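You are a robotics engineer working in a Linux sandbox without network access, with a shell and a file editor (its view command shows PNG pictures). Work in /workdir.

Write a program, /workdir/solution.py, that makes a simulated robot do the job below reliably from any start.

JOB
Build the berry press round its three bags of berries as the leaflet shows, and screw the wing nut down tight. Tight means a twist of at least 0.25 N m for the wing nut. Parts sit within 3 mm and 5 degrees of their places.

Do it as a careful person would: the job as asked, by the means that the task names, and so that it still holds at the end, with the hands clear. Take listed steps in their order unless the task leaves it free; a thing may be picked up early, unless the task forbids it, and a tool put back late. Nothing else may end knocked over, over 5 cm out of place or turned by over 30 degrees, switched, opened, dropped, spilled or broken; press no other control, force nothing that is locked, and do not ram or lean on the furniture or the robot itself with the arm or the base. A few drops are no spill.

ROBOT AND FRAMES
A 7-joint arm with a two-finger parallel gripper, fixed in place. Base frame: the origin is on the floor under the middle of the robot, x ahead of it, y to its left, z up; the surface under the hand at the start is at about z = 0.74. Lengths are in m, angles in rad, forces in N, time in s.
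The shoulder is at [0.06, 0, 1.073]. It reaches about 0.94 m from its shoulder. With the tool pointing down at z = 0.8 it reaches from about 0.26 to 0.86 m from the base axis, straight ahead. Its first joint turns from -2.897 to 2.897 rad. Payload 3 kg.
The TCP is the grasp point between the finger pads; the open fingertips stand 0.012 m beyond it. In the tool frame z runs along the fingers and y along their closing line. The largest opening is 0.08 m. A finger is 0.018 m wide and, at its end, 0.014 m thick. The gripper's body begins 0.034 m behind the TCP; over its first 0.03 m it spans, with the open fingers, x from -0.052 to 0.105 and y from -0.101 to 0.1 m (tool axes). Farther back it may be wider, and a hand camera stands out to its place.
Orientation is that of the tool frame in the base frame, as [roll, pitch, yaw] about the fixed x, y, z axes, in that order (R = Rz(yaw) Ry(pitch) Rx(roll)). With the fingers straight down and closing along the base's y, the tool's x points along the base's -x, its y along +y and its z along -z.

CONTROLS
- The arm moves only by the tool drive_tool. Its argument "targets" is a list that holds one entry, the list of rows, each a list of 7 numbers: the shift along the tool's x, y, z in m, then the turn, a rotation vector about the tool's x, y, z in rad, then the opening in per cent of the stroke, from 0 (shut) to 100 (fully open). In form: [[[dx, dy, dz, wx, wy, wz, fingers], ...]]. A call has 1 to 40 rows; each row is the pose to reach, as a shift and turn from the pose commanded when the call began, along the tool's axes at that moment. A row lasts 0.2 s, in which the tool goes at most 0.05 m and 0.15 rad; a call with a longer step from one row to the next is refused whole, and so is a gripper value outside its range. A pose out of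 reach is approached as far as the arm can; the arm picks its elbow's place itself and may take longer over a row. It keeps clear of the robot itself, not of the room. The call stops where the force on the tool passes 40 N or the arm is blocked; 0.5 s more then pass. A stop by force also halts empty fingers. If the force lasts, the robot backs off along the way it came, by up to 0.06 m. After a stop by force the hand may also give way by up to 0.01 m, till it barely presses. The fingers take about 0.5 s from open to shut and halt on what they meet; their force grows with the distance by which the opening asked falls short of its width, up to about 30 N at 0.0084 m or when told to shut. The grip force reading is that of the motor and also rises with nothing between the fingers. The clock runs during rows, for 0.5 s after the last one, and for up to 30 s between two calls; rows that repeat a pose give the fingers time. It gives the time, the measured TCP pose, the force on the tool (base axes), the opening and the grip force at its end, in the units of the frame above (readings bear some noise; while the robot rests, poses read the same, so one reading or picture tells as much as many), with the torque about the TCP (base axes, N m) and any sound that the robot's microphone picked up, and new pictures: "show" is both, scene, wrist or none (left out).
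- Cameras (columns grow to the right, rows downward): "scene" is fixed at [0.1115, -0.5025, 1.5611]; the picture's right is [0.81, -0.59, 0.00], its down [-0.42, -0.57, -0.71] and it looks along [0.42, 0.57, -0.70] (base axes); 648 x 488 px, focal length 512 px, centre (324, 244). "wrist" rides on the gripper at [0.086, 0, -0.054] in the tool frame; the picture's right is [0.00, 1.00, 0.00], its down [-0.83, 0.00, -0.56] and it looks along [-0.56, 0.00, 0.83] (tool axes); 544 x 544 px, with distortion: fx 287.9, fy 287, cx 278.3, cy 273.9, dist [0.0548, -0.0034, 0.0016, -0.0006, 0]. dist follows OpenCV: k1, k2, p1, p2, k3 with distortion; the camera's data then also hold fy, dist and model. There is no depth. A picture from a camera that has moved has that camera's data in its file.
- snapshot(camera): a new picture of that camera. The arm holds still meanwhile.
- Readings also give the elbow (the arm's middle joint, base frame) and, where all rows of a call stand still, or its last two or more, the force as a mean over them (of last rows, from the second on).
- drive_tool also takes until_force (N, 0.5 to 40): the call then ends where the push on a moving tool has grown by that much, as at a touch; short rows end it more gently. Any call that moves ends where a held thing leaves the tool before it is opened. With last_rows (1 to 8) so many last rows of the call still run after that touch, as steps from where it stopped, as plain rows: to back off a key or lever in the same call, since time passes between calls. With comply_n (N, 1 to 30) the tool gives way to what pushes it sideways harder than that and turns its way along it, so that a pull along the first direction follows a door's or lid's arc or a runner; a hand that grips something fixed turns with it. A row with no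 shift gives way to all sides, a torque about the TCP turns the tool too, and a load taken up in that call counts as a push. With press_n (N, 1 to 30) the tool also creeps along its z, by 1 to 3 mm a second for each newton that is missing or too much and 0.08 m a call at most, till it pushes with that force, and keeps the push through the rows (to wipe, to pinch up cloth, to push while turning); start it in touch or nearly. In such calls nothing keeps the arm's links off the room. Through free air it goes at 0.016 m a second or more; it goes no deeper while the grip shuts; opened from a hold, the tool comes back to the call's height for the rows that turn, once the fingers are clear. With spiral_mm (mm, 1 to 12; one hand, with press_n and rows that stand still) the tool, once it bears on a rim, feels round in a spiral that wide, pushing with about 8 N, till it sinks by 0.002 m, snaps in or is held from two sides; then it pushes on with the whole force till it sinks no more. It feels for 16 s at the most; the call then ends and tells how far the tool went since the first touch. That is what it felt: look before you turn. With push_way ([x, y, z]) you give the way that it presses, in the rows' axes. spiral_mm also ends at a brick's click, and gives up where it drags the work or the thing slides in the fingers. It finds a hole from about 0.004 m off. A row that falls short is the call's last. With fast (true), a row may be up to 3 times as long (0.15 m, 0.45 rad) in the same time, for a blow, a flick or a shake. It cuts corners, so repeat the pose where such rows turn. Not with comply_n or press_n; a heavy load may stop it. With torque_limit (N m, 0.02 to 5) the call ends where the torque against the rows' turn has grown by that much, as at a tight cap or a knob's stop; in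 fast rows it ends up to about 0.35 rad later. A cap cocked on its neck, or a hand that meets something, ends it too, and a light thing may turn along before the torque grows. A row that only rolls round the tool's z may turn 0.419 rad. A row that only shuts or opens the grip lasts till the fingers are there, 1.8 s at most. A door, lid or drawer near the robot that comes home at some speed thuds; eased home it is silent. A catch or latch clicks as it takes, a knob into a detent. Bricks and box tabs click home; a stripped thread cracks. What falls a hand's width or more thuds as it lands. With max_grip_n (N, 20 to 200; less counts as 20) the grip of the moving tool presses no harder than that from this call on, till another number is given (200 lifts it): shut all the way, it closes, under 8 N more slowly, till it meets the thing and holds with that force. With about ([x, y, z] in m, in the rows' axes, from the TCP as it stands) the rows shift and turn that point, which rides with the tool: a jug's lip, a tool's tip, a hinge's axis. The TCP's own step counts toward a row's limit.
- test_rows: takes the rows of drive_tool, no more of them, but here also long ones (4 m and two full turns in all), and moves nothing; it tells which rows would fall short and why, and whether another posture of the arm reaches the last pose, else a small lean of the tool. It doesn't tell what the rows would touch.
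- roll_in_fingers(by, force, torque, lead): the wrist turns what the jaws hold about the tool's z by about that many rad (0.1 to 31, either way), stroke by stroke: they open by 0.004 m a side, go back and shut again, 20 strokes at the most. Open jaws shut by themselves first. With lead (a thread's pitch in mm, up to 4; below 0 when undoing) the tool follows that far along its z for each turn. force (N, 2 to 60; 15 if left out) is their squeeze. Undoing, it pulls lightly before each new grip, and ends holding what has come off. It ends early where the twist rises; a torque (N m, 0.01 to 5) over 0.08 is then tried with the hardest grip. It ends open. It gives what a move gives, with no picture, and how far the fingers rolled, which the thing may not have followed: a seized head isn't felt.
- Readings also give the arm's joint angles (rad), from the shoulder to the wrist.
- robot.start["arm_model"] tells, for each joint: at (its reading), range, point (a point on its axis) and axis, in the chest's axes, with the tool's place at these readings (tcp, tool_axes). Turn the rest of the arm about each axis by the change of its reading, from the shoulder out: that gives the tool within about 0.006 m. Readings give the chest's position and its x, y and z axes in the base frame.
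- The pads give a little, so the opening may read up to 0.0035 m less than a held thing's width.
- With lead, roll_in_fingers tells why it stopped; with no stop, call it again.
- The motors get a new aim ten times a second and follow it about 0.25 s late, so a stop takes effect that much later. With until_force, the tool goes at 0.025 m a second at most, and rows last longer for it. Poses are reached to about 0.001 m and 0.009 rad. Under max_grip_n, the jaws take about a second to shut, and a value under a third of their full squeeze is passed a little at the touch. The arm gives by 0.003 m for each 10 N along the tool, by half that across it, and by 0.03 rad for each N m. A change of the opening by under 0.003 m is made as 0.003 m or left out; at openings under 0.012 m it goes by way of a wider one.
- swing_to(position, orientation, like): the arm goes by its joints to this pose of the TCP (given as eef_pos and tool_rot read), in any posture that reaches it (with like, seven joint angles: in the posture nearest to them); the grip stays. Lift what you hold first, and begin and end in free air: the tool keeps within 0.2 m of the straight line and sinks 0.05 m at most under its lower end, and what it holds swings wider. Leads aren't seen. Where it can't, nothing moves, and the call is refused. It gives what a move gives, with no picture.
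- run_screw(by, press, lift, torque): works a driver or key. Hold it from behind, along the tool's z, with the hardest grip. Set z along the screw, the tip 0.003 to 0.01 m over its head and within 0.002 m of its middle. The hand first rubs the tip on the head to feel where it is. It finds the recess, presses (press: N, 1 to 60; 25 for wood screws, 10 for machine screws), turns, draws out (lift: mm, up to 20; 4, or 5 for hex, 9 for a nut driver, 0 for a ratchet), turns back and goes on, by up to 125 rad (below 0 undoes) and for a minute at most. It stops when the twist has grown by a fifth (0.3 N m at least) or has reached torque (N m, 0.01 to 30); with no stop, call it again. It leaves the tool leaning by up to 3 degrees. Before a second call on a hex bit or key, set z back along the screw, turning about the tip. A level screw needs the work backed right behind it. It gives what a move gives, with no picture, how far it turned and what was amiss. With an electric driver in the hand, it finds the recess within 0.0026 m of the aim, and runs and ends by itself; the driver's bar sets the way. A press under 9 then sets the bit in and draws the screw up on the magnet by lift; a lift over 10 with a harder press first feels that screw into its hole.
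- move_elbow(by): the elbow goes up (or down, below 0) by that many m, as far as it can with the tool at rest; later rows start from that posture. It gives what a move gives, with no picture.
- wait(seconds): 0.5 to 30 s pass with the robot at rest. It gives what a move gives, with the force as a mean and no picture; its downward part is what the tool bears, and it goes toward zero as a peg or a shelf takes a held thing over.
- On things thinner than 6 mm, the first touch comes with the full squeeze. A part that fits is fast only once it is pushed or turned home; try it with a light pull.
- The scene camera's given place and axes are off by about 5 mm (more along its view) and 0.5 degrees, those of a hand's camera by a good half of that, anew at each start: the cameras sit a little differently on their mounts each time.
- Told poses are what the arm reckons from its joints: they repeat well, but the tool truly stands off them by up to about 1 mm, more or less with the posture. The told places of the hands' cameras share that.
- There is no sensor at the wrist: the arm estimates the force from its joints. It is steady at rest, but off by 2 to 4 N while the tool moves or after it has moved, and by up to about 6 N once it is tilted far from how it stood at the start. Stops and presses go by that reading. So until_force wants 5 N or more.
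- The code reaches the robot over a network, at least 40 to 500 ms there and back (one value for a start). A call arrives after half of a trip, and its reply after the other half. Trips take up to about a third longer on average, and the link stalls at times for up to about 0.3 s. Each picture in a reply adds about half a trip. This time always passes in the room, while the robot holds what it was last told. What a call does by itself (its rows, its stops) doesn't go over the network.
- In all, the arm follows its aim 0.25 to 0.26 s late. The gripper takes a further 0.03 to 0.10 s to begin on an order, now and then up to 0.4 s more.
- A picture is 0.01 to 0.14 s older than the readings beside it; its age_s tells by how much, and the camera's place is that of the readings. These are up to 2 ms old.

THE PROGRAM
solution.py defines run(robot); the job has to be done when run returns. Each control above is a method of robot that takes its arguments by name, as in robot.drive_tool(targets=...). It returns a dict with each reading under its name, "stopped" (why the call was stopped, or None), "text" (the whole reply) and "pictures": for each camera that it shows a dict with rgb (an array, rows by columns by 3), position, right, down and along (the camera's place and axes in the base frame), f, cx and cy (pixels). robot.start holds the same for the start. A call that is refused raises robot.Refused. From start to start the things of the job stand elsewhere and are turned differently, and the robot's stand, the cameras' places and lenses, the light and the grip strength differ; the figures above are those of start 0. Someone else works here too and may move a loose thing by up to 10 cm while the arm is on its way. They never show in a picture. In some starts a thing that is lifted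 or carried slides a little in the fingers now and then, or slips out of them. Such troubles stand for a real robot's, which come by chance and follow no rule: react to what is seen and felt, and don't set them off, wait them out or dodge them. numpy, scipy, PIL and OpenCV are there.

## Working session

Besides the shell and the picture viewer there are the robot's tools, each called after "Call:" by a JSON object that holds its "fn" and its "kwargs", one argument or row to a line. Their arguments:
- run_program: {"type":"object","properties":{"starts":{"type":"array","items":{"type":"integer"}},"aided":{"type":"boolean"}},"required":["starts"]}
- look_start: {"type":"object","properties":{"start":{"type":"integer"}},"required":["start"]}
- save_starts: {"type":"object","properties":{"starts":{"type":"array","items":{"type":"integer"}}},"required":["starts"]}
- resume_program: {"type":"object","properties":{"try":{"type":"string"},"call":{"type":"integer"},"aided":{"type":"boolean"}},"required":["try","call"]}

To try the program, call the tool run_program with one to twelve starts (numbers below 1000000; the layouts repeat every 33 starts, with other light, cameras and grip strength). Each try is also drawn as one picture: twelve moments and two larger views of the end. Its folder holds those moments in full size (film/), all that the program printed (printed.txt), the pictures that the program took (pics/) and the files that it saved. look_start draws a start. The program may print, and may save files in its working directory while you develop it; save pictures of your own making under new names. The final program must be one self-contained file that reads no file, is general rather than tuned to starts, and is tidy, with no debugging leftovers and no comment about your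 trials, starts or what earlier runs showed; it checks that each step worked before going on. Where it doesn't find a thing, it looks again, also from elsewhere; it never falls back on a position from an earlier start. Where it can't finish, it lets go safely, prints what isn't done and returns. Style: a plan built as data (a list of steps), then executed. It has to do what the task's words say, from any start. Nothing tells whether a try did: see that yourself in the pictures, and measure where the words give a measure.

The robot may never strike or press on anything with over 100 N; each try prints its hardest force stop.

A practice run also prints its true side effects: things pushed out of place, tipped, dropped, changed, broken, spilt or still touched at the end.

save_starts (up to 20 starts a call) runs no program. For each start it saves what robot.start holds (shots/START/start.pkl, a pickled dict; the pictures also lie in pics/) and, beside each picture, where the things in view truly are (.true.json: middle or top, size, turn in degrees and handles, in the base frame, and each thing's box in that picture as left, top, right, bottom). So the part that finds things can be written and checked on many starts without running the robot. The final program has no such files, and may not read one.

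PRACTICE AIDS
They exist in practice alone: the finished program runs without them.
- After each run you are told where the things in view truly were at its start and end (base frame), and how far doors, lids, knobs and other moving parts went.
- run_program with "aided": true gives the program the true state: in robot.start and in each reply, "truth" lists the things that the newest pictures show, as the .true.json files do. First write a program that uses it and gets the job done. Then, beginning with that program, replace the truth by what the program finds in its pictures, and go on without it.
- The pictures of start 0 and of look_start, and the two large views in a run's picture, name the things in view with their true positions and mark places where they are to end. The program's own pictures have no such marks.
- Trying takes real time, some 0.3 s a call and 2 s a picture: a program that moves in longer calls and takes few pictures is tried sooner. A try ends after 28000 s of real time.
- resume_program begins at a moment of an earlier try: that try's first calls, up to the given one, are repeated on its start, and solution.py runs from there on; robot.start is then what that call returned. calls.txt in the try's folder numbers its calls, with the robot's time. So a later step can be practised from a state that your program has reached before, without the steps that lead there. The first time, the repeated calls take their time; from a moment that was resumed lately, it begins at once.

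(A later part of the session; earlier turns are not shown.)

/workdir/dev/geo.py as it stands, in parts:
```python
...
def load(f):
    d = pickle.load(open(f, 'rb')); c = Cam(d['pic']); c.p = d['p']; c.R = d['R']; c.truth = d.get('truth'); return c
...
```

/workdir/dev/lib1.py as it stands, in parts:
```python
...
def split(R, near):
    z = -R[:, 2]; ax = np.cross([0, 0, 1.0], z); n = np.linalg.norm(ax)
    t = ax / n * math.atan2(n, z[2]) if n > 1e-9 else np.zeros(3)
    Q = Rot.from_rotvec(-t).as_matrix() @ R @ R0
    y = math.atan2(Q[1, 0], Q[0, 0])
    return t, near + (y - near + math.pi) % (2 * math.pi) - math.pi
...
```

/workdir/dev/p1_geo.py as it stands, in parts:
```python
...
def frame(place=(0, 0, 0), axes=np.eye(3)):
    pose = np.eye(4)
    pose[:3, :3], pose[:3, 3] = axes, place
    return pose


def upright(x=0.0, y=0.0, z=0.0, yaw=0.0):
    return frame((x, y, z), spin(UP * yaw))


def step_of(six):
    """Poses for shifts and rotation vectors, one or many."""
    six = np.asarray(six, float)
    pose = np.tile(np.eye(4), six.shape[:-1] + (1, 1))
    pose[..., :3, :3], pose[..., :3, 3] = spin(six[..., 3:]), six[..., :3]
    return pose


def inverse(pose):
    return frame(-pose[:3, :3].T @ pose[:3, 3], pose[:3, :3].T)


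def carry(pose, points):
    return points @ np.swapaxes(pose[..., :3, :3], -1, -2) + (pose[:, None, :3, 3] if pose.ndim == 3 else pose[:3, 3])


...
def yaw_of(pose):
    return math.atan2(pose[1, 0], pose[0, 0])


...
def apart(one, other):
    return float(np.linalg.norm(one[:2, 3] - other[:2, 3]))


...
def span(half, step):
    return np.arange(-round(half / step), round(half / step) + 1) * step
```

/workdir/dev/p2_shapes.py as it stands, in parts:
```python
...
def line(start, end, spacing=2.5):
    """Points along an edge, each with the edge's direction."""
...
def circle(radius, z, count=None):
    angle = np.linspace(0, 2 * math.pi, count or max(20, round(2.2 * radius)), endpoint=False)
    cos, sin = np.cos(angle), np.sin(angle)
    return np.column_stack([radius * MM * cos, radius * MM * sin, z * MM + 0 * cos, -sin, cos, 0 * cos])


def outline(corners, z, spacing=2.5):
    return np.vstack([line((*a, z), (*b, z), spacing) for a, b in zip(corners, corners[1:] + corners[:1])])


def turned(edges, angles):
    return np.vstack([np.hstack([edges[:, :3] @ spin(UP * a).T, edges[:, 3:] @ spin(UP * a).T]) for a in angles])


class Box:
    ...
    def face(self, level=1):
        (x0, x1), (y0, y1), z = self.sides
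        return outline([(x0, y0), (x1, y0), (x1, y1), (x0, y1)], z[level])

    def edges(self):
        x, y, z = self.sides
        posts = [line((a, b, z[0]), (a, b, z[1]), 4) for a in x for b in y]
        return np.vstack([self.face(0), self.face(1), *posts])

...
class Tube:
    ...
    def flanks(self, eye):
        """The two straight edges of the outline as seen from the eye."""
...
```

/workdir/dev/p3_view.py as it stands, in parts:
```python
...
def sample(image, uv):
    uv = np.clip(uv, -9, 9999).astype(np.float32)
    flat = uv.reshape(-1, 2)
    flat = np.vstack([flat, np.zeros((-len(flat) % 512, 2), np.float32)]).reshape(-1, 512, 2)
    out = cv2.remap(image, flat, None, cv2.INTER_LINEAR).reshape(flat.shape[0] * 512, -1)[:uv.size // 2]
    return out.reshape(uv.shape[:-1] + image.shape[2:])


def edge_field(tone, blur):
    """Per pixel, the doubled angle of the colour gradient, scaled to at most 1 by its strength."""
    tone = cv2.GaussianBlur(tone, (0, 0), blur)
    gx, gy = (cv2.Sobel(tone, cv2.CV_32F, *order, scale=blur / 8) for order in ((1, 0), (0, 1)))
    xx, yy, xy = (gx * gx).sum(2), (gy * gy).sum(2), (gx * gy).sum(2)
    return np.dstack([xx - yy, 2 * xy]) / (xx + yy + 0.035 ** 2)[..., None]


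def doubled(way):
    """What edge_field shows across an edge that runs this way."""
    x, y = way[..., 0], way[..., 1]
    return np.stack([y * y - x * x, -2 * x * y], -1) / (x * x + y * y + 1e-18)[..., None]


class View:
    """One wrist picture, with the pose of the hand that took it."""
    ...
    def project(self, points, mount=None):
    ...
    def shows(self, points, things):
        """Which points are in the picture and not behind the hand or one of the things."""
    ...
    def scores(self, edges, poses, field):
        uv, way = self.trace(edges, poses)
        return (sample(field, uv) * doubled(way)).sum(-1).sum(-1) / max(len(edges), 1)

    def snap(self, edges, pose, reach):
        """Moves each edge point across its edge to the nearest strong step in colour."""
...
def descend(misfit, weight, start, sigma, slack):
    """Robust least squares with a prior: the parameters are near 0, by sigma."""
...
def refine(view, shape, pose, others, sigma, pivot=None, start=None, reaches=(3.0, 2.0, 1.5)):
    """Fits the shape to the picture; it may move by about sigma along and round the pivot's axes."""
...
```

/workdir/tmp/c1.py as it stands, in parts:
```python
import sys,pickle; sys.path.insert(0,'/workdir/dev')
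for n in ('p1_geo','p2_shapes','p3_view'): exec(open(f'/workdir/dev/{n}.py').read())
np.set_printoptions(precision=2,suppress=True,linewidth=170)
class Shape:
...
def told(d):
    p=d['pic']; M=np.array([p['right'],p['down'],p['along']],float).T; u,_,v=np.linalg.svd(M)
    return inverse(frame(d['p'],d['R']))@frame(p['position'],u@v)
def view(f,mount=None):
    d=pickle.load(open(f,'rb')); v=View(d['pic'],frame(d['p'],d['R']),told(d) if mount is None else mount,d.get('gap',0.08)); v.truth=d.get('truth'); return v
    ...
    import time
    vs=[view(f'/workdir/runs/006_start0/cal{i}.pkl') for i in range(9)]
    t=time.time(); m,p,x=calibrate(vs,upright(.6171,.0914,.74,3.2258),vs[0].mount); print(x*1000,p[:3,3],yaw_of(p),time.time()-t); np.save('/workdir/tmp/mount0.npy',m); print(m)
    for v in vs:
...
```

View /workdir/tmp/m1.png

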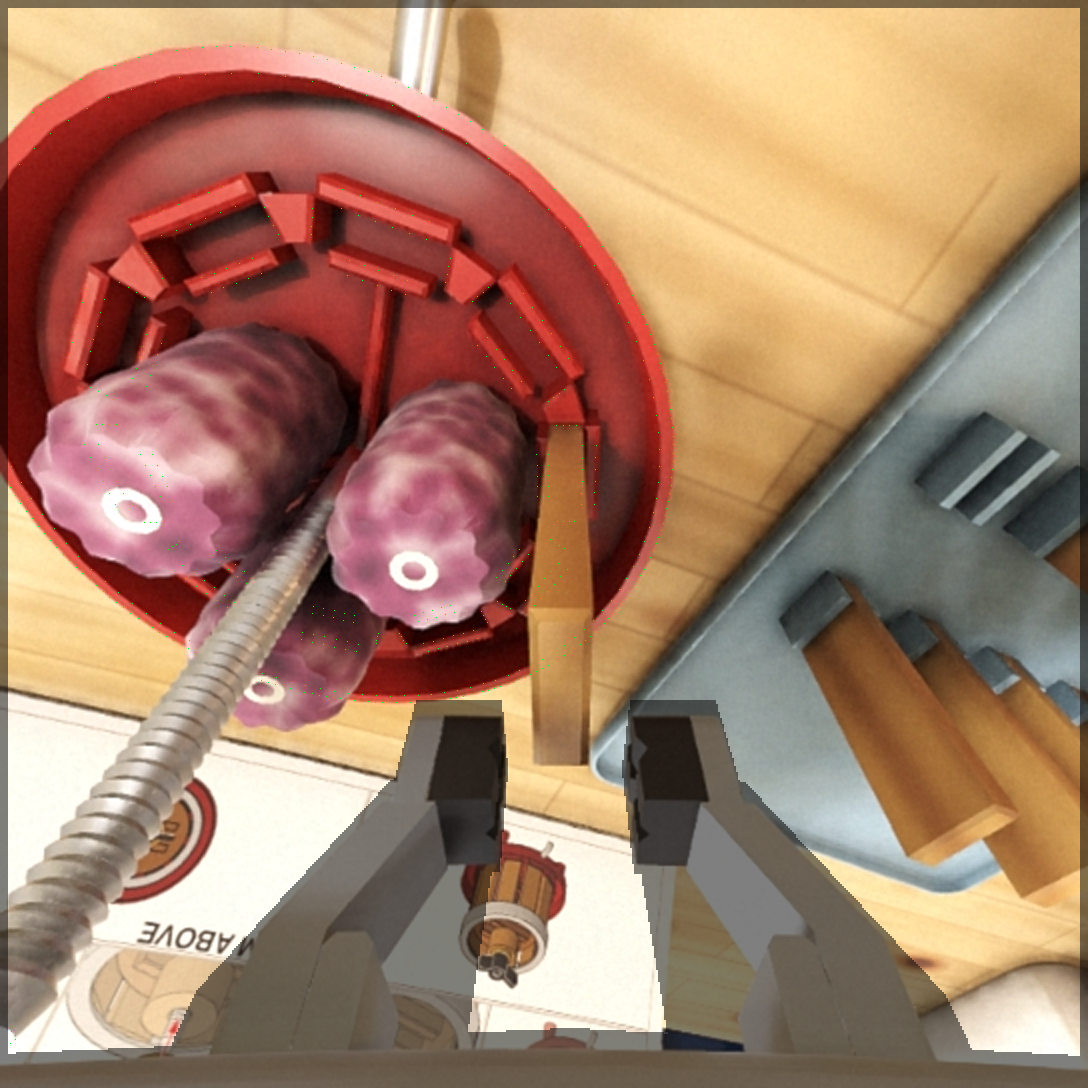

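```bash
cd /workdir && ls runs/004_start0/*.pkl runs/005_start0/*.pkl runs/006_start0/*.pkl | sed 's/runs\///' | tr '\n' ' '; cat > tmp/c2.py <<'E'
import sys; sys.path.insert(0,'/workdir/tmp')
from c1 import *
import glob
m=np.load('/workdir/tmp/mount0.npy'); R='/workdir/runs/'
base=[view(f,m) for f in sorted(glob.glob(R+'00[456]_start0/parts*.pkl'))]
def V(*n): return [view(R+x+'.pkl',m) for x in n]
def dims(name,build,g0,pose,views,tiles,zoom):
    g0=np.array(g0,float); x=np.zeros(3+len(g0)); sig=np.r_[.003,.003,.05,np.full(len(g0),.002)]
    def un(x): return build(*(g0+x[3:]*1000)), pose@upright(x[0],x[1],0,x[2])
    for reach in (3,3,2,1.5,1.5):
        s,p=un(x); S=[]
        for v in views:
            ok=v.shows(carry(p,s.e[:,:3]),[(s,p)])
            if ok.sum()>10: S.append((v,ok,*v.snap(s.e[ok],p,reach)))
        def mis(x):
            s,p=un(x); return np.concatenate([((v.project(carry(p,s.e[ok,:3]))-f)*n).sum(1) for v,ok,f,n,w in S])
        x=descend(mis,np.concatenate([s[4] for s in S]),x,sig,reach/3)
    s,p=un(x); print(name,p[:3,3]*1000,round(yaw_of(p)/DEG,1),g0+x[3:]*1000,[round(float(v.scores(s.e[ok],p,v.sharp)),2) for v,ok,*_ in S])
    for k in zoom:
        v=views[k]; e=v.edges(s,p,[]); uv=v.project(carry(p,e[:,:3])); c=(uv.min(0)+uv.max(0))/2; sc=340/np.ptp(uv,axis=0).max()
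        A=np.array([[sc,0,190-sc*c[0]],[0,sc,190-sc*c[1]]]); img=cv2.warpAffine(np.ascontiguousarray(v.rgb[:,:,::-1]),A,(380,380),flags=cv2.INTER_CUBIC)
        for u in uv@A[:,:2].T+A[:,2]: cv2.circle(img,(int(round(u[0])),int(round(u[1]))),1,(0,255,0),-1)
        tiles.append(img)
def L(a,b,n): 
    a,b=np.array(a,float),np.array(b,float); return line(a,b,np.linalg.norm(b-a)/n)
tiles=[]
dims('hoop',lambda ri,ro,h,rb:Shape([Tube(ri,ro,(h-3,h)),Tube(78,ro,(0,h))],[circle(ri,h,120),circle(ro,h,140),circle(rb,0,120)]),(66.5,81,21,83),upright(.694,-.197,.744,0),V('012_start0/hoop_a')+base,tiles,(0,1))
def board(r,t,h,l,a,b,rh):
    return Shape([Tube(rh,r,(0,t)),Box((-l,l),(a,b),(t,h)),Box((-l,l),(-b,-a),(t,h))],[circle(r,t,100),circle(r,0,60),circle(rh,t,20)]+[L((-l,y,h),(l,y,h),20) for y in(a,b,-a,-b)]+[L((x,s*a,h),(x,s*b,h),4) for x in(-l,l) for s in(1,-1)])
dims('board',board,(61.5,13,28,39.5,11,23,6.75),upright(.534,-.179,.744,89*DEG),V('013_start0/board_a')+base,tiles,(0,))
dims('block',lambda r,h,rh:Shape([Tube(rh,r,(0,h))],[circle(r,h,50),circle(r,0,40),circle(rh,h,20)]),(26,30,8),upright(.7004,-.3343,.744,0),V('013_start0/block_a')+base,tiles,(0,))
dims('washer',lambda r,h,rh,b:Shape([Tube(rh,r,(b,h))],[circle(r,h,50),circle(r,b,40),circle(rh,h,20)]),(20,6,7,0),upright(.6154,-.3358,.752,0),V('013_start0/wash_a','013_start0/block_a')+base,tiles,(0,))
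def nut(r,h,rh,l,w,ht,hr,rb):
    return Shape([Tube(rh,r,(0,h))],[circle(r,h,40),circle(rb,0,30),circle(rh,h,20)]+[L((s*18,y,hr),(s*(l-5),y,ht),8) for s in(1,-1) for y in(w,-w)]+[L((s*l,-w,ht),(s*l,w,ht),3) for s in(1,-1)])
dims('nut',nut,(15.5,26,6.5,41,4,31,24,15.5),upright(.5297,-.3163,.744,89*DEG),V('013_start0/nut_a','013_start0/wash_a')+base,tiles,(0,1,2,3))
bv=V('008_start0/bag0_a','008_start0/bag1_a','008_start0/bag2_a')
dims('bag',lambda ri,ro,h,rt,zt:Shape([],[circle(ri,h,20),circle(ro,h,24),circle(rt,zt,50)]),(2.5,4.5,78,17,76),upright(.737,.487,.744,0),bv,tiles,(1,2))
tiles+= [tiles[0]*0]*(-len(tiles)%4)
cv2.imwrite('/workdir/tmp/m1.png',np.vstack([np.hstack(tiles[i:i+4]) for i in range(0,len(tiles),4)]))
E
python tmp/c2.py
```

```text
004_start0/leaf0.pkl 004_start0/leaf1.pkl 004_start0/leaf2.pkl 004_start0/pan0.pkl 004_start0/pan1.pkl 004_start0/pan2.pkl 004_start0/parts0.pkl 004_start0/parts1.pkl 004_start0/parts2.pkl 004_start0/parts3.pkl 004_start0/stave0.pkl 004_start0/stave1.pkl 005_start0/leaf0.pkl 005_start0/leaf1.pkl 005_start0/leaf2.pkl 005_start0/leaf3.pkl 005_start0/leaf4.pkl 005_start0/leaf5.pkl 005_start0/pan0.pkl 005_start0/pan1.pkl 005_start0/pan2.pkl 005_start0/pan3.pkl 005_start0/pan4.pkl 005_start0/pan5.pkl 005_start0/pan6.pkl 005_start0/pan7.pkl 005_start0/pan8.pkl 005_start0/parts0.pkl 005_start0/parts1.pkl 005_start0/parts2.pkl 005_start0/parts3.pkl 005_start0/parts4.pkl 005_start0/parts5.pkl 005_start0/parts6.pkl 005_start0/parts7.pkl 006_start0/cal0.pkl 006_start0/cal1.pkl 006_start0/cal2.pkl 006_start0/cal3.pkl 006_start0/cal4.pkl 006_start0/cal5.pkl 006_start0/cal6.pkl 006_start0/cal7.pkl 006_start0/cal8.pkl 006_start0/hand0.pkl 006_start0/hand1.pkl 006_start0/hand2.pkl hoop [ 694.79 -198.28  744.  ] 0.0 [66.7  81.16 20.88 83.03]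 [0.76, 0.93, 0.85, 0.84, 0.81, 0.69, 0.75, 0.9, 0.84, 0.7, 0.8, 0.78, 0.84]
board [ 534.93 -179.3   744.  ] 89.3 [61.46 13.84 26.68 40.01 10.81 22.92  6.6 ] [0.85, 0.88, 0.94, 0.9, 0.81, 0.66, 0.93, 0.97, 0.92, 0.81, 0.9]
block [ 700.01 -335.51  744.  ] -0.0 [26.05 29.94  7.68] [0.89, 0.91, 0.93, 0.86, 0.78, 0.8, 0.47, 0.87, 0.96, 0.89, 0.86, 0.9]
washer [ 614.71 -337.34  752.  ] -0.0 [20.12  5.97  7.2   0.16] [0.9, 0.83, 0.93, 0.94, 0.9, 0.75, 0.77, 0.75, 0.71, 0.91, 0.94, 0.87]
nut [ 530.06 -316.33  744.  ] 88.9 [16.04 25.7   6.34 40.08  3.65 32.36 26.84 15.88] [0.71, 0.68, 0.75, 0.84, 0.79, 0.71, 0.73, 0.75, 0.56, 0.79, 0.0]
bag [737.7  486.47 744.  ] -0.0 [ 2.51  5.56 78.45 16.87 78.34] [0.61, 0.6]
```

View /workdir/tmp/m1.png

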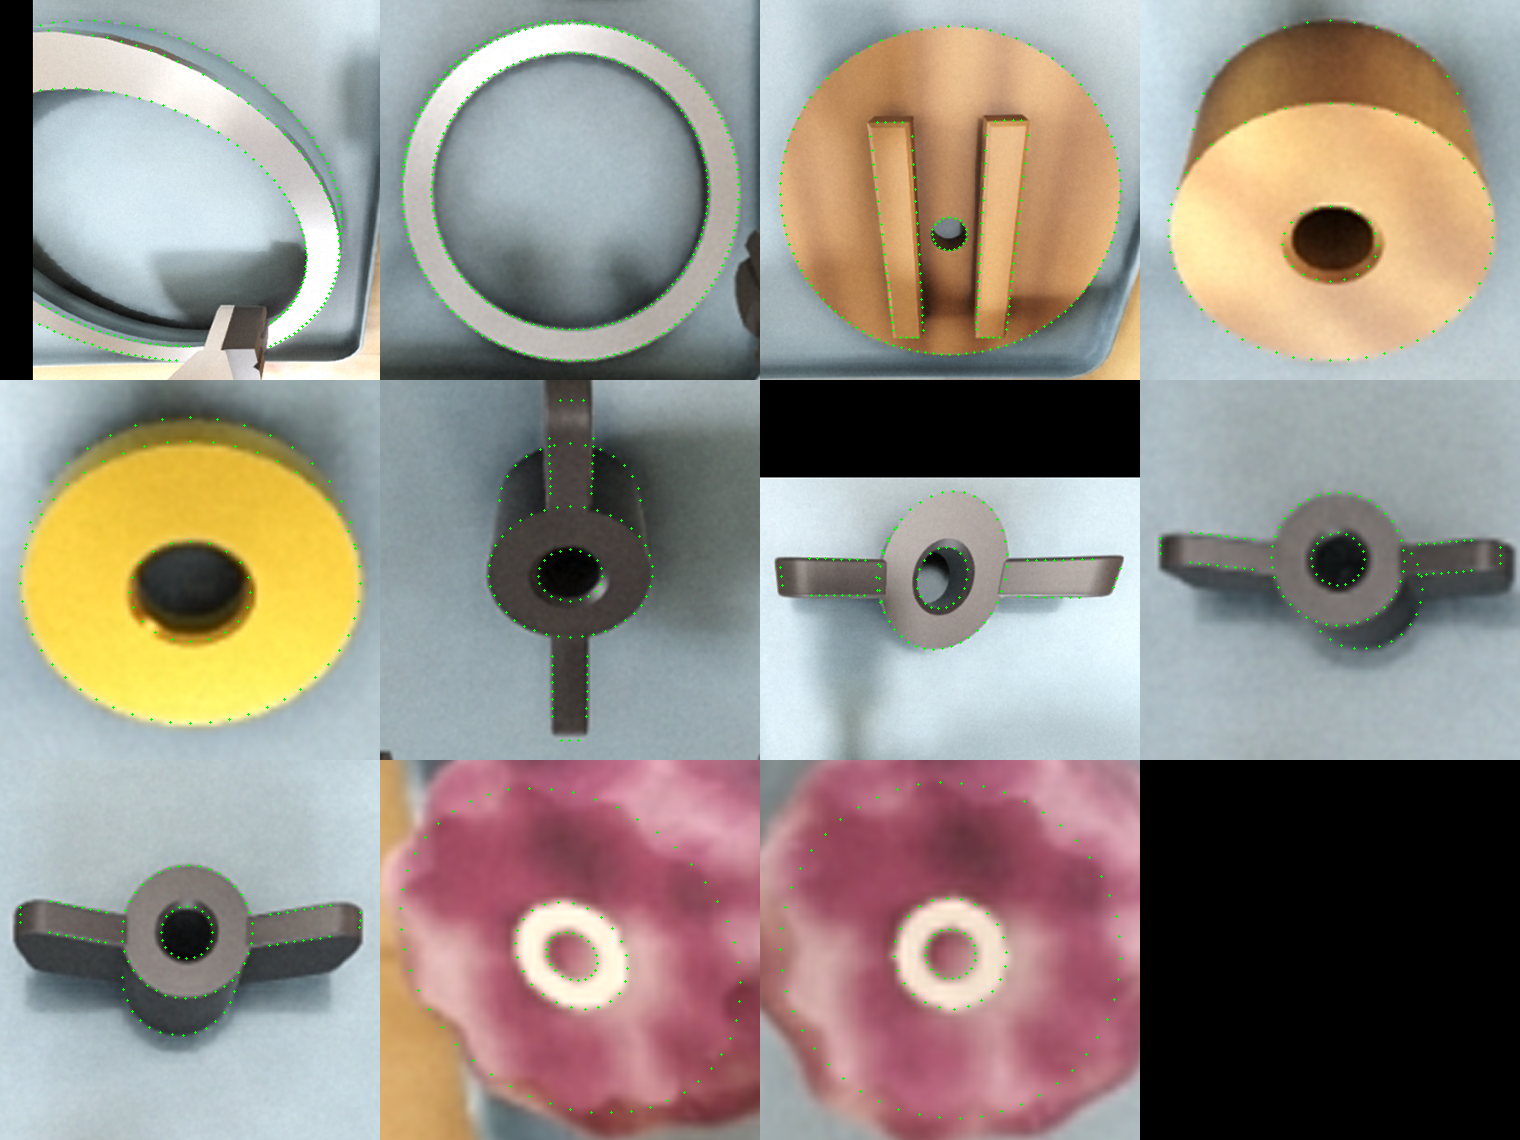

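```bash
cd /workdir && cat > tmp/c3.py <<'E'
exec(open('/workdir/tmp/c2.py').read().split("tiles=[]")[0])
tiles=[]
cal=[view(R+f'006_start0/cal{i}.pkl',m) for i in range(9)]+V(*[f'005_start0/pan{i}' for i in range(9)])
P=upright(.61714,.09138,.73984,-3.057)
def ribs(w,z): return Shape(PAN.solids,[turned(np.vstack([L((14,s*w,z),(56,s*w,z),12) for s in(1,-1)]),np.arange(3)*120*DEG)])
dims('ribs',ribs,(1.5,44),P,cal,tiles,(0,))
def spout(w,z): return Shape(PAN.solids,[L((107,s*w,z),(124,s*w,z-1),8) for s in(1,-1)]+[circle(103.75,56)])
dims('spout',spout,(6,38),P,cal,tiles,(0,3,5))
def tray(a,b,z,t): return Shape([],[L((s*(a-k),-b+20,z),(s*(a-k),b-20,z),50) for s in(1,-1) for k in(0,t)]+[L((-a+20,s*(b-k),z),(a-20,s*(b-k),z),50) for s in(1,-1) for k in(0,t)])
dims('tray',tray,(171,145,12,3),upright(.626,-.242,.74,-1*DEG),base,tiles,(0,3))
dims('tray',tray,(171,145,12,3),upright(.625,.405,.74,-5*DEG),V('004_start0/stave0','004_start0/stave1','008_start0/st_d','008_start0/st_a','011_start0/held0','011_start0/held3'),tiles,(0,2))
def bag(r,r0,z0,r1,z1): return Shape([Tube(0,min(r0,r1)-.5,(0,78))],[circle(r0,z0,60),circle(r1,z1,60),circle(5.55,78.4),circle(2.5,78.4)])
dims('bag',bag,(23,22,4,19.5,76),upright(.7377,.4865,.744,0),V('008_start0/bag0_a','008_start0/bag1_a','008_start0/bag2_a','004_start0/stave0','004_start0/stave1'),tiles,(0,1,2))
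tiles.append(cv2.resize(cv2.imread(R+'008_start0/bag2_b.png')[150:530,90:470],(380,380)))
tiles+= [tiles[0]*0]*(-len(tiles)%4)
cv2.imwrite('/workdir/tmp/m1.png',np.vstack([np.hstack(tiles[i:i+4]) for i in range(0,len(tiles),4)]))
E
python tmp/c3.py
```

```text
ribs [617.03  91.37 739.84] -175.2 [ 1.52 44.53] [0.93, 0.76, 0.94, 0.91, 0.81, 0.73, 0.91, 0.88, 0.86, 0.94, 0.93, 0.88, 0.91, 0.82, 0.8, 0.71, 0.81, 0.95]
spout [617.02  91.39 739.84] -175.2 [ 6.14 36.18] [0.95, 0.86, 0.95, 0.91, 0.85, 0.88, 0.89, 0.88, 0.91, 0.9, 0.95, 0.91, 0.88, 0.9, 0.88, 0.94, 0.9, 0.9]
tray [ 625.64 -242.57  740.  ] -0.7 [169.23 142.49  13.32   0.06] [0.96, 0.94, 0.81, 0.8, 0.71, 0.84, 0.98, 0.57, 0.8, 0.87, 0.94, 0.97]
tray [624.41 405.35 740.  ] -4.6 [168.65 142.29  13.67   0.  ] [0.86, 0.46, 0.78, 0.7, 0.77, 0.8]
bag [737.71 486.46 744.  ] -0.0 [23.   22.1   7.52 19.99 76.2 ] [0.39, 0.52, 0.55, 0.58, -0.0]
```

View /workdir/tmp/m1.png

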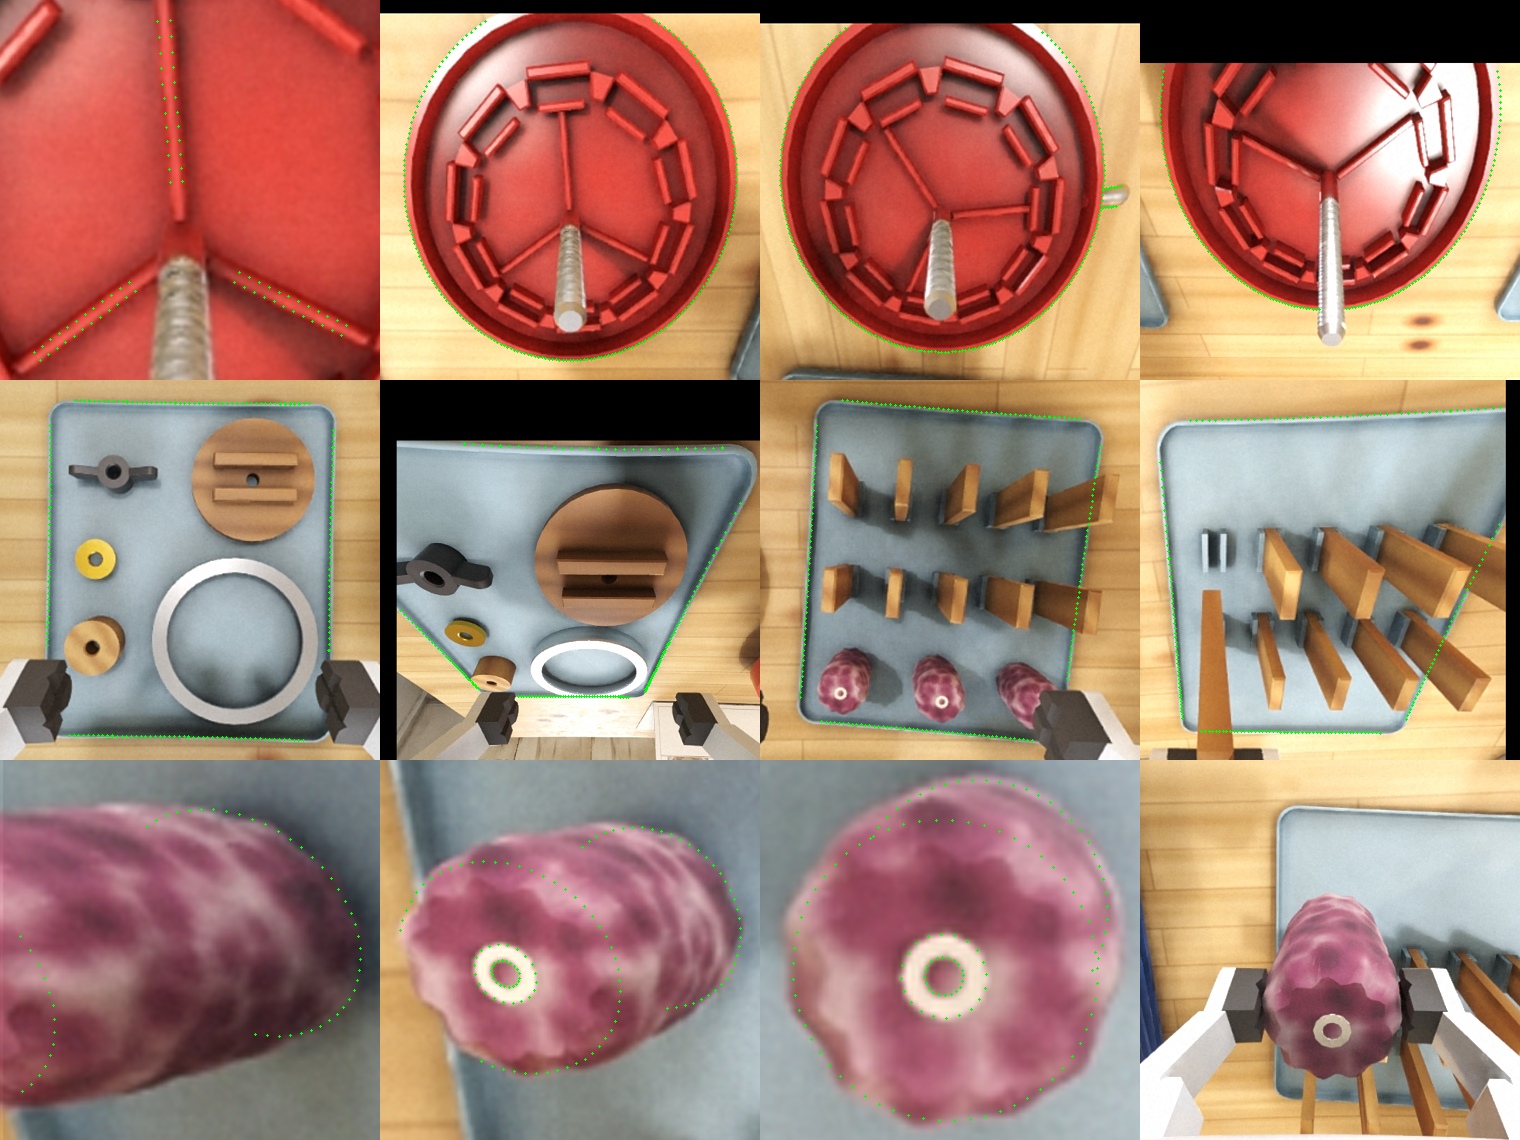

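```bash
cd /workdir && cat >> dev/p2_shapes.py <<'E'
class Shape:
    """A part: its solids, the level outline by which it is searched, its other edges and its paint.

    period is the turn about its axis after which it looks the same, 0 for a round part.
    """

    def __init__(self, name, solids, top, more=(), period=0.0, barrel=None, paint=None, spots=None):
        self.name, self.solids, self.period, self.barrel, self.paint = name, solids, period, barrel, paint
        self.top = np.vstack(top)
        self.edges = np.vstack([self.top, *more])
        self.spots = None if spots is None else spots[:, :3]

    def edges_from(self, eye):
        return self.edges if self.barrel is None else np.vstack([self.edges, self.barrel.flanks(eye)])


SOCKETS = np.arange(10) * 36 * DEG
RIBS = np.arange(3) * 120 * DEG
SOCKET_EDGES = np.vstack([line((r, -w, 51), (r, w, 51), 5) for r, w in ((60.45, 11.5), (64.15, 11.5), (75.2, 15), (79.55, 15))]
                         + [line((65, w, 51), (75, w, 51)) for w in (-17.45, 17.45)])
PAN_MARKS = np.vstack([turned(line((12, w, 44.5), (58, w, 44.5)), RIBS) for w in (-1.5, 1.5)]
                      + [line((106, w, 36), (125, w, 35), 1) for w in (-6.1, 6.1)])
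PAN = Shape("pan", [Tube(99.6, 103.75, (36, 56)), Tube(0, 103.75, (28, 36)), Tube(0, 6, (36, 191))],
            [circle(103.75, 56), circle(99.6, 56, 110)], [circle(4.2, 194), turned(SOCKET_EDGES, SOCKETS), PAN_MARKS[::2]],
            period=36 * DEG, paint="red", spots=circle(101.7, 56, 60))

TRAY_RIM = [Box((-169, 169), sorted((s * 138, s * 142.5)), (0, 13.4)) for s in (-1, 1)]
TRAY_RIM += [Box(sorted((s * 164.5, s * 169)), (-142.5, 142.5), (0, 13.4)) for s in (-1, 1)]
TRAY = Shape("tray", TRAY_RIM,
             [line((s * 169.2, -125, 13.4), (s * 169.2, 125, 13.4), 4) for s in (-1, 1)]
             + [line((-150, s * 142.5, 13.4), (150, s * 142.5, 13.4), 4) for s in (-1, 1)], period=180 * DEG)

BAG = Shape("bag", [Tube(0, 20, (0, 76)), Tube(0, 22, (7.5, 60))], [circle(5.55, 78.4, 28), circle(2.5, 78.4, 16)],
            [circle(20, 76, 30), circle(22, 7.5, 40)], barrel=Tube(0, 23, (12, 66)),
            paint="purple", spots=np.vstack([circle(10, 77, 12), circle(15, 76.5, 20)]))

PLANK = Box((-17, 17), (-5, 5), (0, 115))
STAVE = Shape("stave", [PLANK], [outline([(-17, -5), (17, -5), (17, 5), (-17, 5)], 115, 1.5)], [PLANK.edges()],
              period=180 * DEG, paint="wood", spots=np.vstack([line((-15, 0, 115), (15, 0, 115))]
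                                                              + [line((x, y, 25), (x, y, 110), 10) for x, y in ((17, 0), (-17, 0), (0, 5), (0, -5))]))

HOOP = Shape("hoop", [Tube(66.7, 81.1, (17.5, 21)), Tube(78, 81.1, (0, 21))], [circle(66.7, 21), circle(81.1, 21)],
             [circle(83, 0, 60)], paint="steel", spots=circle(74, 21, 60))

BATTENS = [Box((-40, 40), y, (14, 27)) for y in ((-23, -11), (11, 23))]
BOARD = Shape("board", [Tube(6.6, 61.5, (0, 14)), *BATTENS], [circle(61.5, 14), circle(6.6, 14)],
              [circle(61.5, 0, 50), *(batten.face() for batten in BATTENS)],
              period=180 * DEG, paint="wood", spots=circle(53, 14, 40))

BLOCK = Shape("block", [Tube(6.6, 26, (0, 30))], [circle(26, 30), circle(7.7, 30)], [circle(26, 0, 40)],
              barrel=Tube(0, 26, (0, 30)), paint="wood", spots=circle(17, 30))

WASHER = Shape("washer", [Tube(6.6, 20, (0, 6))], [circle(20, 6), circle(7.2, 6)], [circle(20, 0, 30)],
               paint="brass", spots=circle(14, 6))

WING_EDGES = np.vstack([line((18, y, 26.5), (36, y, 32.5), 1.5) for y in (-3.7, 3.7)] + [line((41, -3.7, 31), (41, 3.7, 31))])
NUT = Shape("nut", [Tube(6, 16, (0, 26)), Box((16, 41), (-3.7, 3.7), (12, 26)), Box((-41, -16), (-3.7, 3.7), (12, 26))],
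            [circle(16, 26), circle(6.6, 26)], [circle(16, 0, 30), turned(WING_EDGES, (0, math.pi))],
            period=180 * DEG, barrel=Tube(0, 16, (0, 26)), paint="iron",
            spots=np.vstack([circle(12, 26), turned(line((20, 0, 27), (36, 0, 32.5)), (0, math.pi))]))


E
cat > dev/p4_find.py <<'E'
# ---------------------------------------------------------------- finding parts

RESTING = (0.01, 0.01, 1e-5, 1e-5, 1e-5, 0.1)


def sweep(view, shape, z, around, half, count):
    """The likeliest poses of the shape standing at height z, from its top outline alone."""
    level = z + shape.top[0, 2]
    size = float(np.abs(shape.top[:, :2]).max()) * 1.1
    pitch = max(0.7 * MM, (view.eye[2] - level) / view.focal[0], (half + size) / 260)
    axis = span(half + size, pitch)
    places = np.dstack([*np.meshgrid(axis + around[0], axis + around[1]), np.full((len(axis), len(axis)), level)])
    uv = view.project(places)
    field = edge_field(sample(view.tone, uv), 1.0) * (sample(view.free, uv) > 0.99)[..., None]
    yaws = np.arange(0, shape.period, 7.5 * DEG) if shape.angular else [0.0]
    reach = round(1.45 * size / pitch)
    maps = []
    for yaw in yaws:
        top = turned(shape.top, [yaw])
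        kernel = np.zeros((2 * reach + 1, 2 * reach + 1, 2), np.float32)
        cells = np.round(top[:, :2] / pitch).astype(int) + reach
        np.add.at(kernel, (cells[:, 1], cells[:, 0]), doubled(top[:, 3:5]) / len(top))
        maps.append(sum(cv2.filter2D(field[..., k], -1, kernel[..., k], borderType=cv2.BORDER_CONSTANT) for k in (0, 1)))
    best, which = np.max(maps, 0), np.argmax(maps, 0)
    peaks = (best == cv2.dilate(best, np.ones((7, 7)))) & (best > 0.12) & (np.abs(places[..., :2] - around[:2]).max(-1) < half)
    cells = np.argwhere(peaks)[np.argsort(-best[peaks])][:count]
    return [upright(*places[i, j, :2], z, yaws[which[i, j]]) for i, j in cells]


def best_turn(view, edges, pose, angles):
    poses = pose @ step_of(np.outer(angles, [0, 0, 0, 0, 0, 1]))
    return poses[np.argmax(view.scores(edges, poses, view.sharp) + view.scores(edges, poses, view.soft))]


def sightings(view, shape, z, around, half, others, count=6):
    found = []
    for pose in sweep(view, shape, z, around, half, count):
        if shape.period and not shape.angular:
            pose = best_turn(view, shape.edges, pose, np.arange(0, shape.period, 1.5 * DEG))
        if shape is PAN:
            pose = best_turn(view, PAN_MARKS, refine(view, shape, pose, others, RESTING)[0], SOCKETS)
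        pose, score = refine(view, shape, pose, others, RESTING)
        found.append((score, pose))
    return sorted(found, key=lambda f: -f[0])


E
sed -i 's/        self.edges = np.vstack(\[self.top, \*more\])/        self.angular = bool(np.abs(np.sum(self.top[:, :2] * self.top[:, 3:5], axis=1)).max() > MM)\n&/' dev/p2_shapes.py
cat > tmp/com.py <<'E'
import sys,pickle,glob,time
for n in ('p1_geo','p2_shapes','p3_view','p4_find'): exec(compile(open(f'/workdir/dev/{n}.py').read(),n,'exec'))
np.set_printoptions(precision=2,suppress=True,linewidth=170)
R='/workdir/runs/'
def told(d):
    p=d['pic']; M=np.array([p['right'],p['down'],p['along']],float).T; u,_,v=np.linalg.svd(M)
    return inverse(frame(d['p'],d['R']))@frame(p['position'],u@v)
def view(f,mount=None):
    d=pickle.load(open(f,'rb')); v=View(d['pic'],frame(d['p'],d['R']),told(d) if mount is None else mount,d.get('gap',.08)); v.truth=d.get('truth'); return v
def calib(views,pose,mount):
    x=np.zeros(10); sig=np.array([4*MM]*3+[.01]*3+[.02,.02,2*MM,.1])
    def un(x): return mount@step_of(x[:6]), pose@upright(*x[6:])
    for reach in (5,4,3,2,1.5,1.5):
        m,p=un(x); S=[]
        for v in views:
            v.mount=m; e=v.edges(PAN,p,[]); S.append((v,e,*v.snap(e,p,reach)))
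        def mis(x):
            m,p=un(x); return np.concatenate([((v.project(carry(p,e[:,:3]),m)-f)*n).sum(1) for v,e,f,n,w in S])
        x=descend(mis,np.concatenate([s[4] for s in S]),x,sig,reach/3)
    m,p=un(x)
    for v in views: v.mount=m
    return m,p,x
def xy(p): return '(%.1f %.1f %.1f %.1f)'%(*(p[:3,3]*1000),yaw_of(p)/DEG)
E
cat > tmp/c4.py <<'E'
exec(open('/workdir/tmp/com.py').read())
def col(v,s,p):
    P=carry(p,s.spots); P=P[v.shows(P,[(s,p)])]
    if not len(P): return None
    t=np.median(sample(v.tone,v.project(P)),0); return np.array([t[0]-t[1],t[2]-t[1],t[1]-np.median(v.tone[...,1])])
M={}
for st in (3,6,13,14,15,19,24,29):
    r=R+f'010_start{st}/'; print('start',st); t=time.time()
    vs=[view(r+f'cal{i}.pkl') for i in range(5)]
    ps=[sightings(v,PAN,.74,v.hand[:3,3],.2,[],3) for v in vs]
    print(' pan',[(xy(p[0][1]),round(p[0][0],2)) for p in ps])
    ok=[i for i in range(5) if apart(ps[i][0][1],ps[-1][0][1])<.015]
    m,p,x=calib([vs[i] for i in ok],ps[-1][0][1],vs[0].mount); M[st]=m; print(' cal',x[:6]*1000,xy(p),np.array([1000*apart(refine(vs[i],PAN,p,[],RESTING)[0],p) for i in ok]),col(vs[-1],PAN,p))
    for nm in ('over','parts'):
        v=view(r+nm+'.pkl',m); out=[]
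        for s,z in ((HOOP,.744),(BOARD,.744),(BLOCK,.744),(WASHER,.752),(NUT,.744)):
            f=sightings(v,s,z,np.array([.62,-.2]),.3,[]); f=f[:1]+[g for g in f[1:] if apart(g[1],f[0][1])>.01][:1]
            out.append(s.name+' '+'/'.join('%.2f'%g[0] for g in f)+' '+('(%.0f %.0f)'%tuple(f[0][1][:2,3]*1000)+(str(col(v,s,f[0][1])) if nm=='parts' else '') if f else ''))
        print(' ',nm,' '.join(out))
    for nm in ('tray0',):
        v=view(r+nm+'.pkl',m)
        for s,n in ((BAG,8),(STAVE,40)):
            T=np.array([t['centre'][:2] for t in v.truth if s.name in t['name']])
            f=sightings(v,s,.744,np.array([.66,.42]),.25,[],n); d=[np.linalg.norm(T-g[1][:2,3],axis=1).min()*1000 for g in f]
            print(' ',nm,s.name,' '.join('%.2f%s'%(g[0],'' if e<3 else 'X') for g,e in list(zip(f,d))[:14 if s is STAVE else 5]),col(v,s,f[0][1]))
    print(' time',time.time()-t)
pickle.dump(M,open('/workdir/tmp/mounts.pkl','wb'))
E
python tmp/c4.py
```

```text
start 3
 pan [('(580.9 257.2 740.0 -19.7)', 0.88), ('(581.7 251.3 740.0 -19.6)', 0.86), ('(581.1 251.7 740.0 -19.7)', 0.92), ('(586.8 251.7 740.0 -19.8)', 0.87), ('(587.1 257.2 740.0 -19.7)', 0.84)]
 cal [ -1.59  -5.81  -1.35 -27.31   3.52  21.17] (586.6 255.3 739.6 -20.7) [0.49 0.92 1.26 0.35 0.07] [ 1.02 -0.14 -0.84]
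  over hoop 0.85/0.63 (631 -30) board 0.86/0.41 (472 -2) block 0.80/0.41 (628 -167) washer 0.86/0.40 (543 -162) nut 0.69/0.33 (459 -136)
  parts hoop 0.72/0.52 (630 -31)[ 0.06 -0.05  0.08] board 0.93/0.38 (471 -3)[ 0.34 -0.36 -0.25] block 0.85/0.40 (628 -169)[ 0.23 -0.35  0.14] washer 0.92/0.41 (542 -165)[ 0.3  -1.04 -0.13] nut 0.70/0.35 (458 -139)[ 0.1  -0.04 -0.46]
  tray0 bag 0.68X 0.64X 0.57X 0.32X 0.30X [ 0.55  0.09 -0.39]
  tray0 stave 0.79X 0.79X 0.77X 0.77X 0.75X 0.71X 0.71 0.67X 0.66 0.56X 0.54X 0.54X 0.52X 0.46X [ 0.17 -0.23  0.02]
 time 3.1324498653411865
start 6
 pan [('(555.0 262.5 740.0 -174.4)', 0.87), ('(552.8 260.2 740.0 -174.4)', 0.92), ('(552.2 260.5 740.0 -174.3)', 0.92), ('(554.4 257.7 740.0 -174.4)', 0.91), ('(557.2 259.6 740.0 -174.5)', 0.87)]
 cal [ -0.57  -0.71  -3.93 -15.03  -0.49  13.61] (557.8 260.1 739.3 -174.5) [0.59 0.46 0.21 0.26 0.23] [ 1.01 -0.14 -0.82]
  over hoop 0.83/0.67 (672 -12) board 0.83/0.43 (512 11) block 0.77/0.60 (674 -152) washer 0.85/0.49 (587 -149) nut 0.72/0.37 (502 -126)
  parts hoop 0.81/0.52 (670 -10)[ 0.08 -0.07 -0.02] board 0.92/0.37 (510 14)[ 0.35 -0.43 -0.32] block 0.82/0.40 (673 -149)[ 0.18 -0.34  0.23] washer 0.92/0.44 (586 -148)[ 0.29 -1.01 -0.16] nut 0.72/0.38 (501 -124)[ 0.08 -0.04 -0.38]
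  tray0 bag 0.70X 0.67 0.57X 0.32X 0.24X [ 0.52  0.11 -0.22]
  tray0 stave 0.81 0.79 0.76 0.75 0.71 0.70 0.70 0.67 0.61 0.54X 0.48X 0.46X 0.44X 0.42X [ 0.43 -0.35 -0.44]
 time 2.9450371265411377
start 13
 pan [('(534.8 175.0 740.0 -96.9)', 0.65), ('(533.4 171.4 740.0 -97.6)', 0.79), ('(533.6 171.1 740.0 -97.7)', 0.66), ('(534.6 173.3 740.0 -98.2)', 0.71), ('(535.7 173.1 740.0 -97.1)', 0.69)]
 cal [-0.91  0.56 -3.4  -4.61  3.07 -3.71] (533.4 172.5 739.4 -96.9) [0.13 0.18 0.05 0.26 0.15] [ 0.89 -0.13 -0.62]
  over hoop 0.84/0.68 (633 -105) board 0.85/0.41 (474 -116) block 0.81/0.61 (665 -240) washer 0.85/0.55 (580 -256) nut 0.73/0.37 (494 -252)
  parts hoop 0.93/0.51 (632 -106)[-0.   -0.03  0.01] board 0.88/0.41 (472 -117)[ 0.25 -0.31 -0.17] block 0.84/0.48 (663 -239)[ 0.14 -0.25  0.16] washer 0.93/0.44 (579 -257)[ 0.22 -0.99 -0.1 ] nut 0.76/0.42 (492 -252)[-0.01  0.   -0.4 ]
  tray0 bag 0.71 0.70 0.56 0.34X 0.24X [ 0.47  0.17 -0.37]
  tray0 stave 0.81 0.78 0.77 0.76 0.75 0.73 0.69 0.67 0.54X 0.52 0.52X 0.46X 0.43X 0.43X [ 0.37 -0.32 -0.54]
 time 2.9385578632354736
start 14
 pan [('(487.2 153.8 740.0 -151.9)', 0.79), ('(476.6 155.8 740.0 -151.1)', 0.78), ('(478.5 154.9 740.0 -152.4)', 0.86), ('(473.9 147.8 740.0 -150.3)', 0.72), ('(486.6 144.0 740.0 -151.9)', 0.82)]
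 cal [-1.06  1.65 -0.46  2.77 -4.   20.55] (486.8 145.8 739.3 -153.3) [0.24 0.03 0.17 0.2 ] [ 0.85 -0.22 -0.77]
  over hoop 0.84/0.69 (619 -143) board 0.84/0.39 (459 -151) block 0.81/0.59 (646 -276) washer 0.83/0.69 (562 -289) nut 0.38/0.34 (560 -279)
  parts hoop 0.92/0.53 (630 -145)[-0.04 -0.09  0.12] board 0.83/0.40 (468 -152)[ 0.22 -0.34 -0.19] block 0.88/0.50 (658 -280)[ 0.22 -0.47 -0.18] washer 0.94/0.58 (574 -296)[ 0.17 -1.07  0.03] nut 0.72/0.36 (486 -290)[-0.02 -0.06 -0.41]
  tray0 bag 0.66X 0.66X 0.65 0.37X 0.22X [ 0.43  0.07 -0.4 ]
  tray0 stave 0.86X 0.85X 0.74X 0.72X 0.71X 0.69X 0.68X 0.66X 0.62X 0.60X 0.51X 0.50X 0.48X 0.44X [ 0.07 -0.4   0.09]
 time 2.9613759517669678
start 15
 pan [('(652.0 51.1 740.0 -18.0)', 0.53), ('(650.7 51.8 740.0 92.3)', 0.57), ('(654.8 52.2 740.0 126.1)', 0.51), ('(650.6 45.5 740.0 -15.6)', 0.53), ('(653.0 46.8 740.0 -16.3)', 0.57)]
 cal [ 0.36  1.63 -8.24 -4.31 -1.71 -2.91] (652.7 47.8 739.8 -16.8) [0.36 0.17 0.27 0.29 0.1 ] [ 0.84 -0.19 -0.55]
  over hoop 0.83/0.69 (755 -242) board 0.82/0.44 (595 -219) block 0.79/0.44 (757 -381) washer 0.81/0.45 (668 -376) nut 0.40/0.29 (504 -196)
  parts hoop 0.94/0.49 (753 -242)[ 0.06 -0.05  0.02] board 0.82/0.38 (593 -219)[ 0.26 -0.29 -0.13] block 0.90/0.29 (754 -379)[ 0.27 -0.45 -0.11] washer 0.94/0.38 (669 -379)[ 0.19 -1.03  0.11] nut 0.70/0.27 (585 -356)[ 0.07 -0.03 -0.16]
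  tray0 bag 0.69 0.66 0.59 0.32X 0.22X [ 0.5   0.12 -0.44]
  tray0 stave 0.79 0.76 0.75 0.74 0.72 0.70 0.68 0.67 0.65X 0.61 0.61X 0.54X 0.46X 0.44X [ 0.28 -0.21 -0.37]
 time 2.6837239265441895
start 19
 pan [('(599.8 209.0 740.0 14.4)', 0.86), ('(597.6 209.7 740.0 13.9)', 0.83), ('(595.7 208.6 740.0 14.6)', 0.89), ('(596.2 205.1 740.0 14.5)', 0.87), ('(600.1 205.1 740.0 14.6)', 0.86)]
 cal [  1.5    0.41  -0.29   3.49 -14.68  20.08] (599.7 206.1 736.6 13.4) [0.07 0.33 0.59 0.33 0.14] [ 0.83 -0.12 -0.75]
  over hoop 0.87/0.65 (613 -95) board 0.85/0.39 (454 -69) block 0.85/0.57 (612 -232) washer 0.87/0.56 (527 -229) nut 0.78/0.29 (444 -205)
  parts hoop 0.95/0.52 (621 -95)[-0.   -0.06  0.1 ] board 0.88/0.41 (462 -68)[ 0.26 -0.33 -0.19] block 0.91/0.33 (620 -233)[ 0.22 -0.44 -0.07] washer 0.94/0.48 (535 -230)[ 0.17 -1.06  0.12] nut 0.70/0.30 (451 -206)[-0.   -0.03 -0.2 ]
  tray0 bag 0.71 0.69X 0.60 0.30X 0.21X [ 0.48  0.11 -0.35]
  tray0 stave 0.84X 0.80 0.79X 0.77 0.73 0.73 0.72 0.71 0.70 0.50X 0.45X 0.43X 0.40X 0.39X [ 0.4  -0.36 -0.43]
 time 2.568023681640625
start 24
 pan [('(607.6 229.7 740.0 99.8)', 0.6), ('(608.3 228.6 740.0 99.8)', 0.69), ('(604.8 229.5 740.0 99.9)', 0.63), ('(605.3 224.9 740.0 98.8)', 0.65), ('(611.4 227.1 740.0 98.4)', 0.62)]
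 cal [  2.61   2.82  -8.58  -7.58 -18.9   29.5 ] (610.2 227.8 743.6 97.4) [0.12 0.2  0.53 0.82 0.29] [ 0.55 -0.26 -0.49]
  over hoop 0.86/0.63 (640 -41) board 0.83/0.38 (482 -7) block 0.84/0.43 (632 -180) washer 0.89/0.47 (546 -173) nut 0.78/0.28 (464 -143)
  parts hoop 0.94/0.52 (648 -37)[ 0.03 -0.05  0.17] board 0.89/0.39 (490 -2)[ 0.29 -0.33 -0.19] block 0.92/0.34 (640 -176)[ 0.25 -0.46 -0.  ] washer 0.94/0.42 (554 -169)[ 0.2  -1.05  0.16] nut 0.69/0.29 (471 -139)[ 0.04 -0.05 -0.2 ]
  tray0 bag 0.70X 0.70X 0.58X 0.30X 0.23X [ 0.53  0.13 -0.43]
  tray0 stave 0.83 0.81X 0.78X 0.76 0.74X 0.73X 0.73 0.71X 0.69X 0.54X 0.48X 0.43X 0.43X 0.43X [ 0.38 -0.35 -0.5 ]
 time 2.583976984024048
start 29
 pan [('(605.5 119.5 740.0 -179.4)', 0.73), ('(606.9 121.9 740.0 -179.6)', 0.79), ('(607.2 120.8 740.0 -179.9)', 0.75), ('(605.7 124.6 740.0 179.4)', 0.68), ('(604.6 122.7 740.0 -179.7)', 0.68)]
 cal [-0.09 -1.24 -4.5  -5.67  0.84 -4.08] (605.0 121.9 739.6 -179.2) [0.08 0.02 0.07 0.08 0.11] [ 0.87 -0.22 -0.64]
  over hoop 0.83/0.65 (649 -185) board 0.81/0.44 (495 -140) block 0.75/0.60 (646 -311) washer 0.81/0.48 (560 -302) nut 0.37/0.26 (559 -293)
  parts hoop 0.89/0.52 (647 -186)[ 0.03 -0.05  0.04] board 0.89/0.36 (493 -142)[ 0.25 -0.38 -0.21] block 0.81/0.40 (644 -311)[ 0.12 -0.26  0.13] washer 0.92/0.39 (559 -306)[ 0.19 -1.03 -0.05] nut 0.70/0.36 (476 -278)[ 0.03 -0.04 -0.31]
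  tray0 bag 0.70 0.66 0.56 0.30X 0.23X [ 0.42  0.1  -0.28]
  tray0 stave 0.79 0.78 0.75 0.75 0.75 0.73 0.71 0.66 0.58X 0.51X 0.46X 0.45X 0.42X 0.41X [ 0.23 -0.3  -0.09]
 time 2.588975429534912
```

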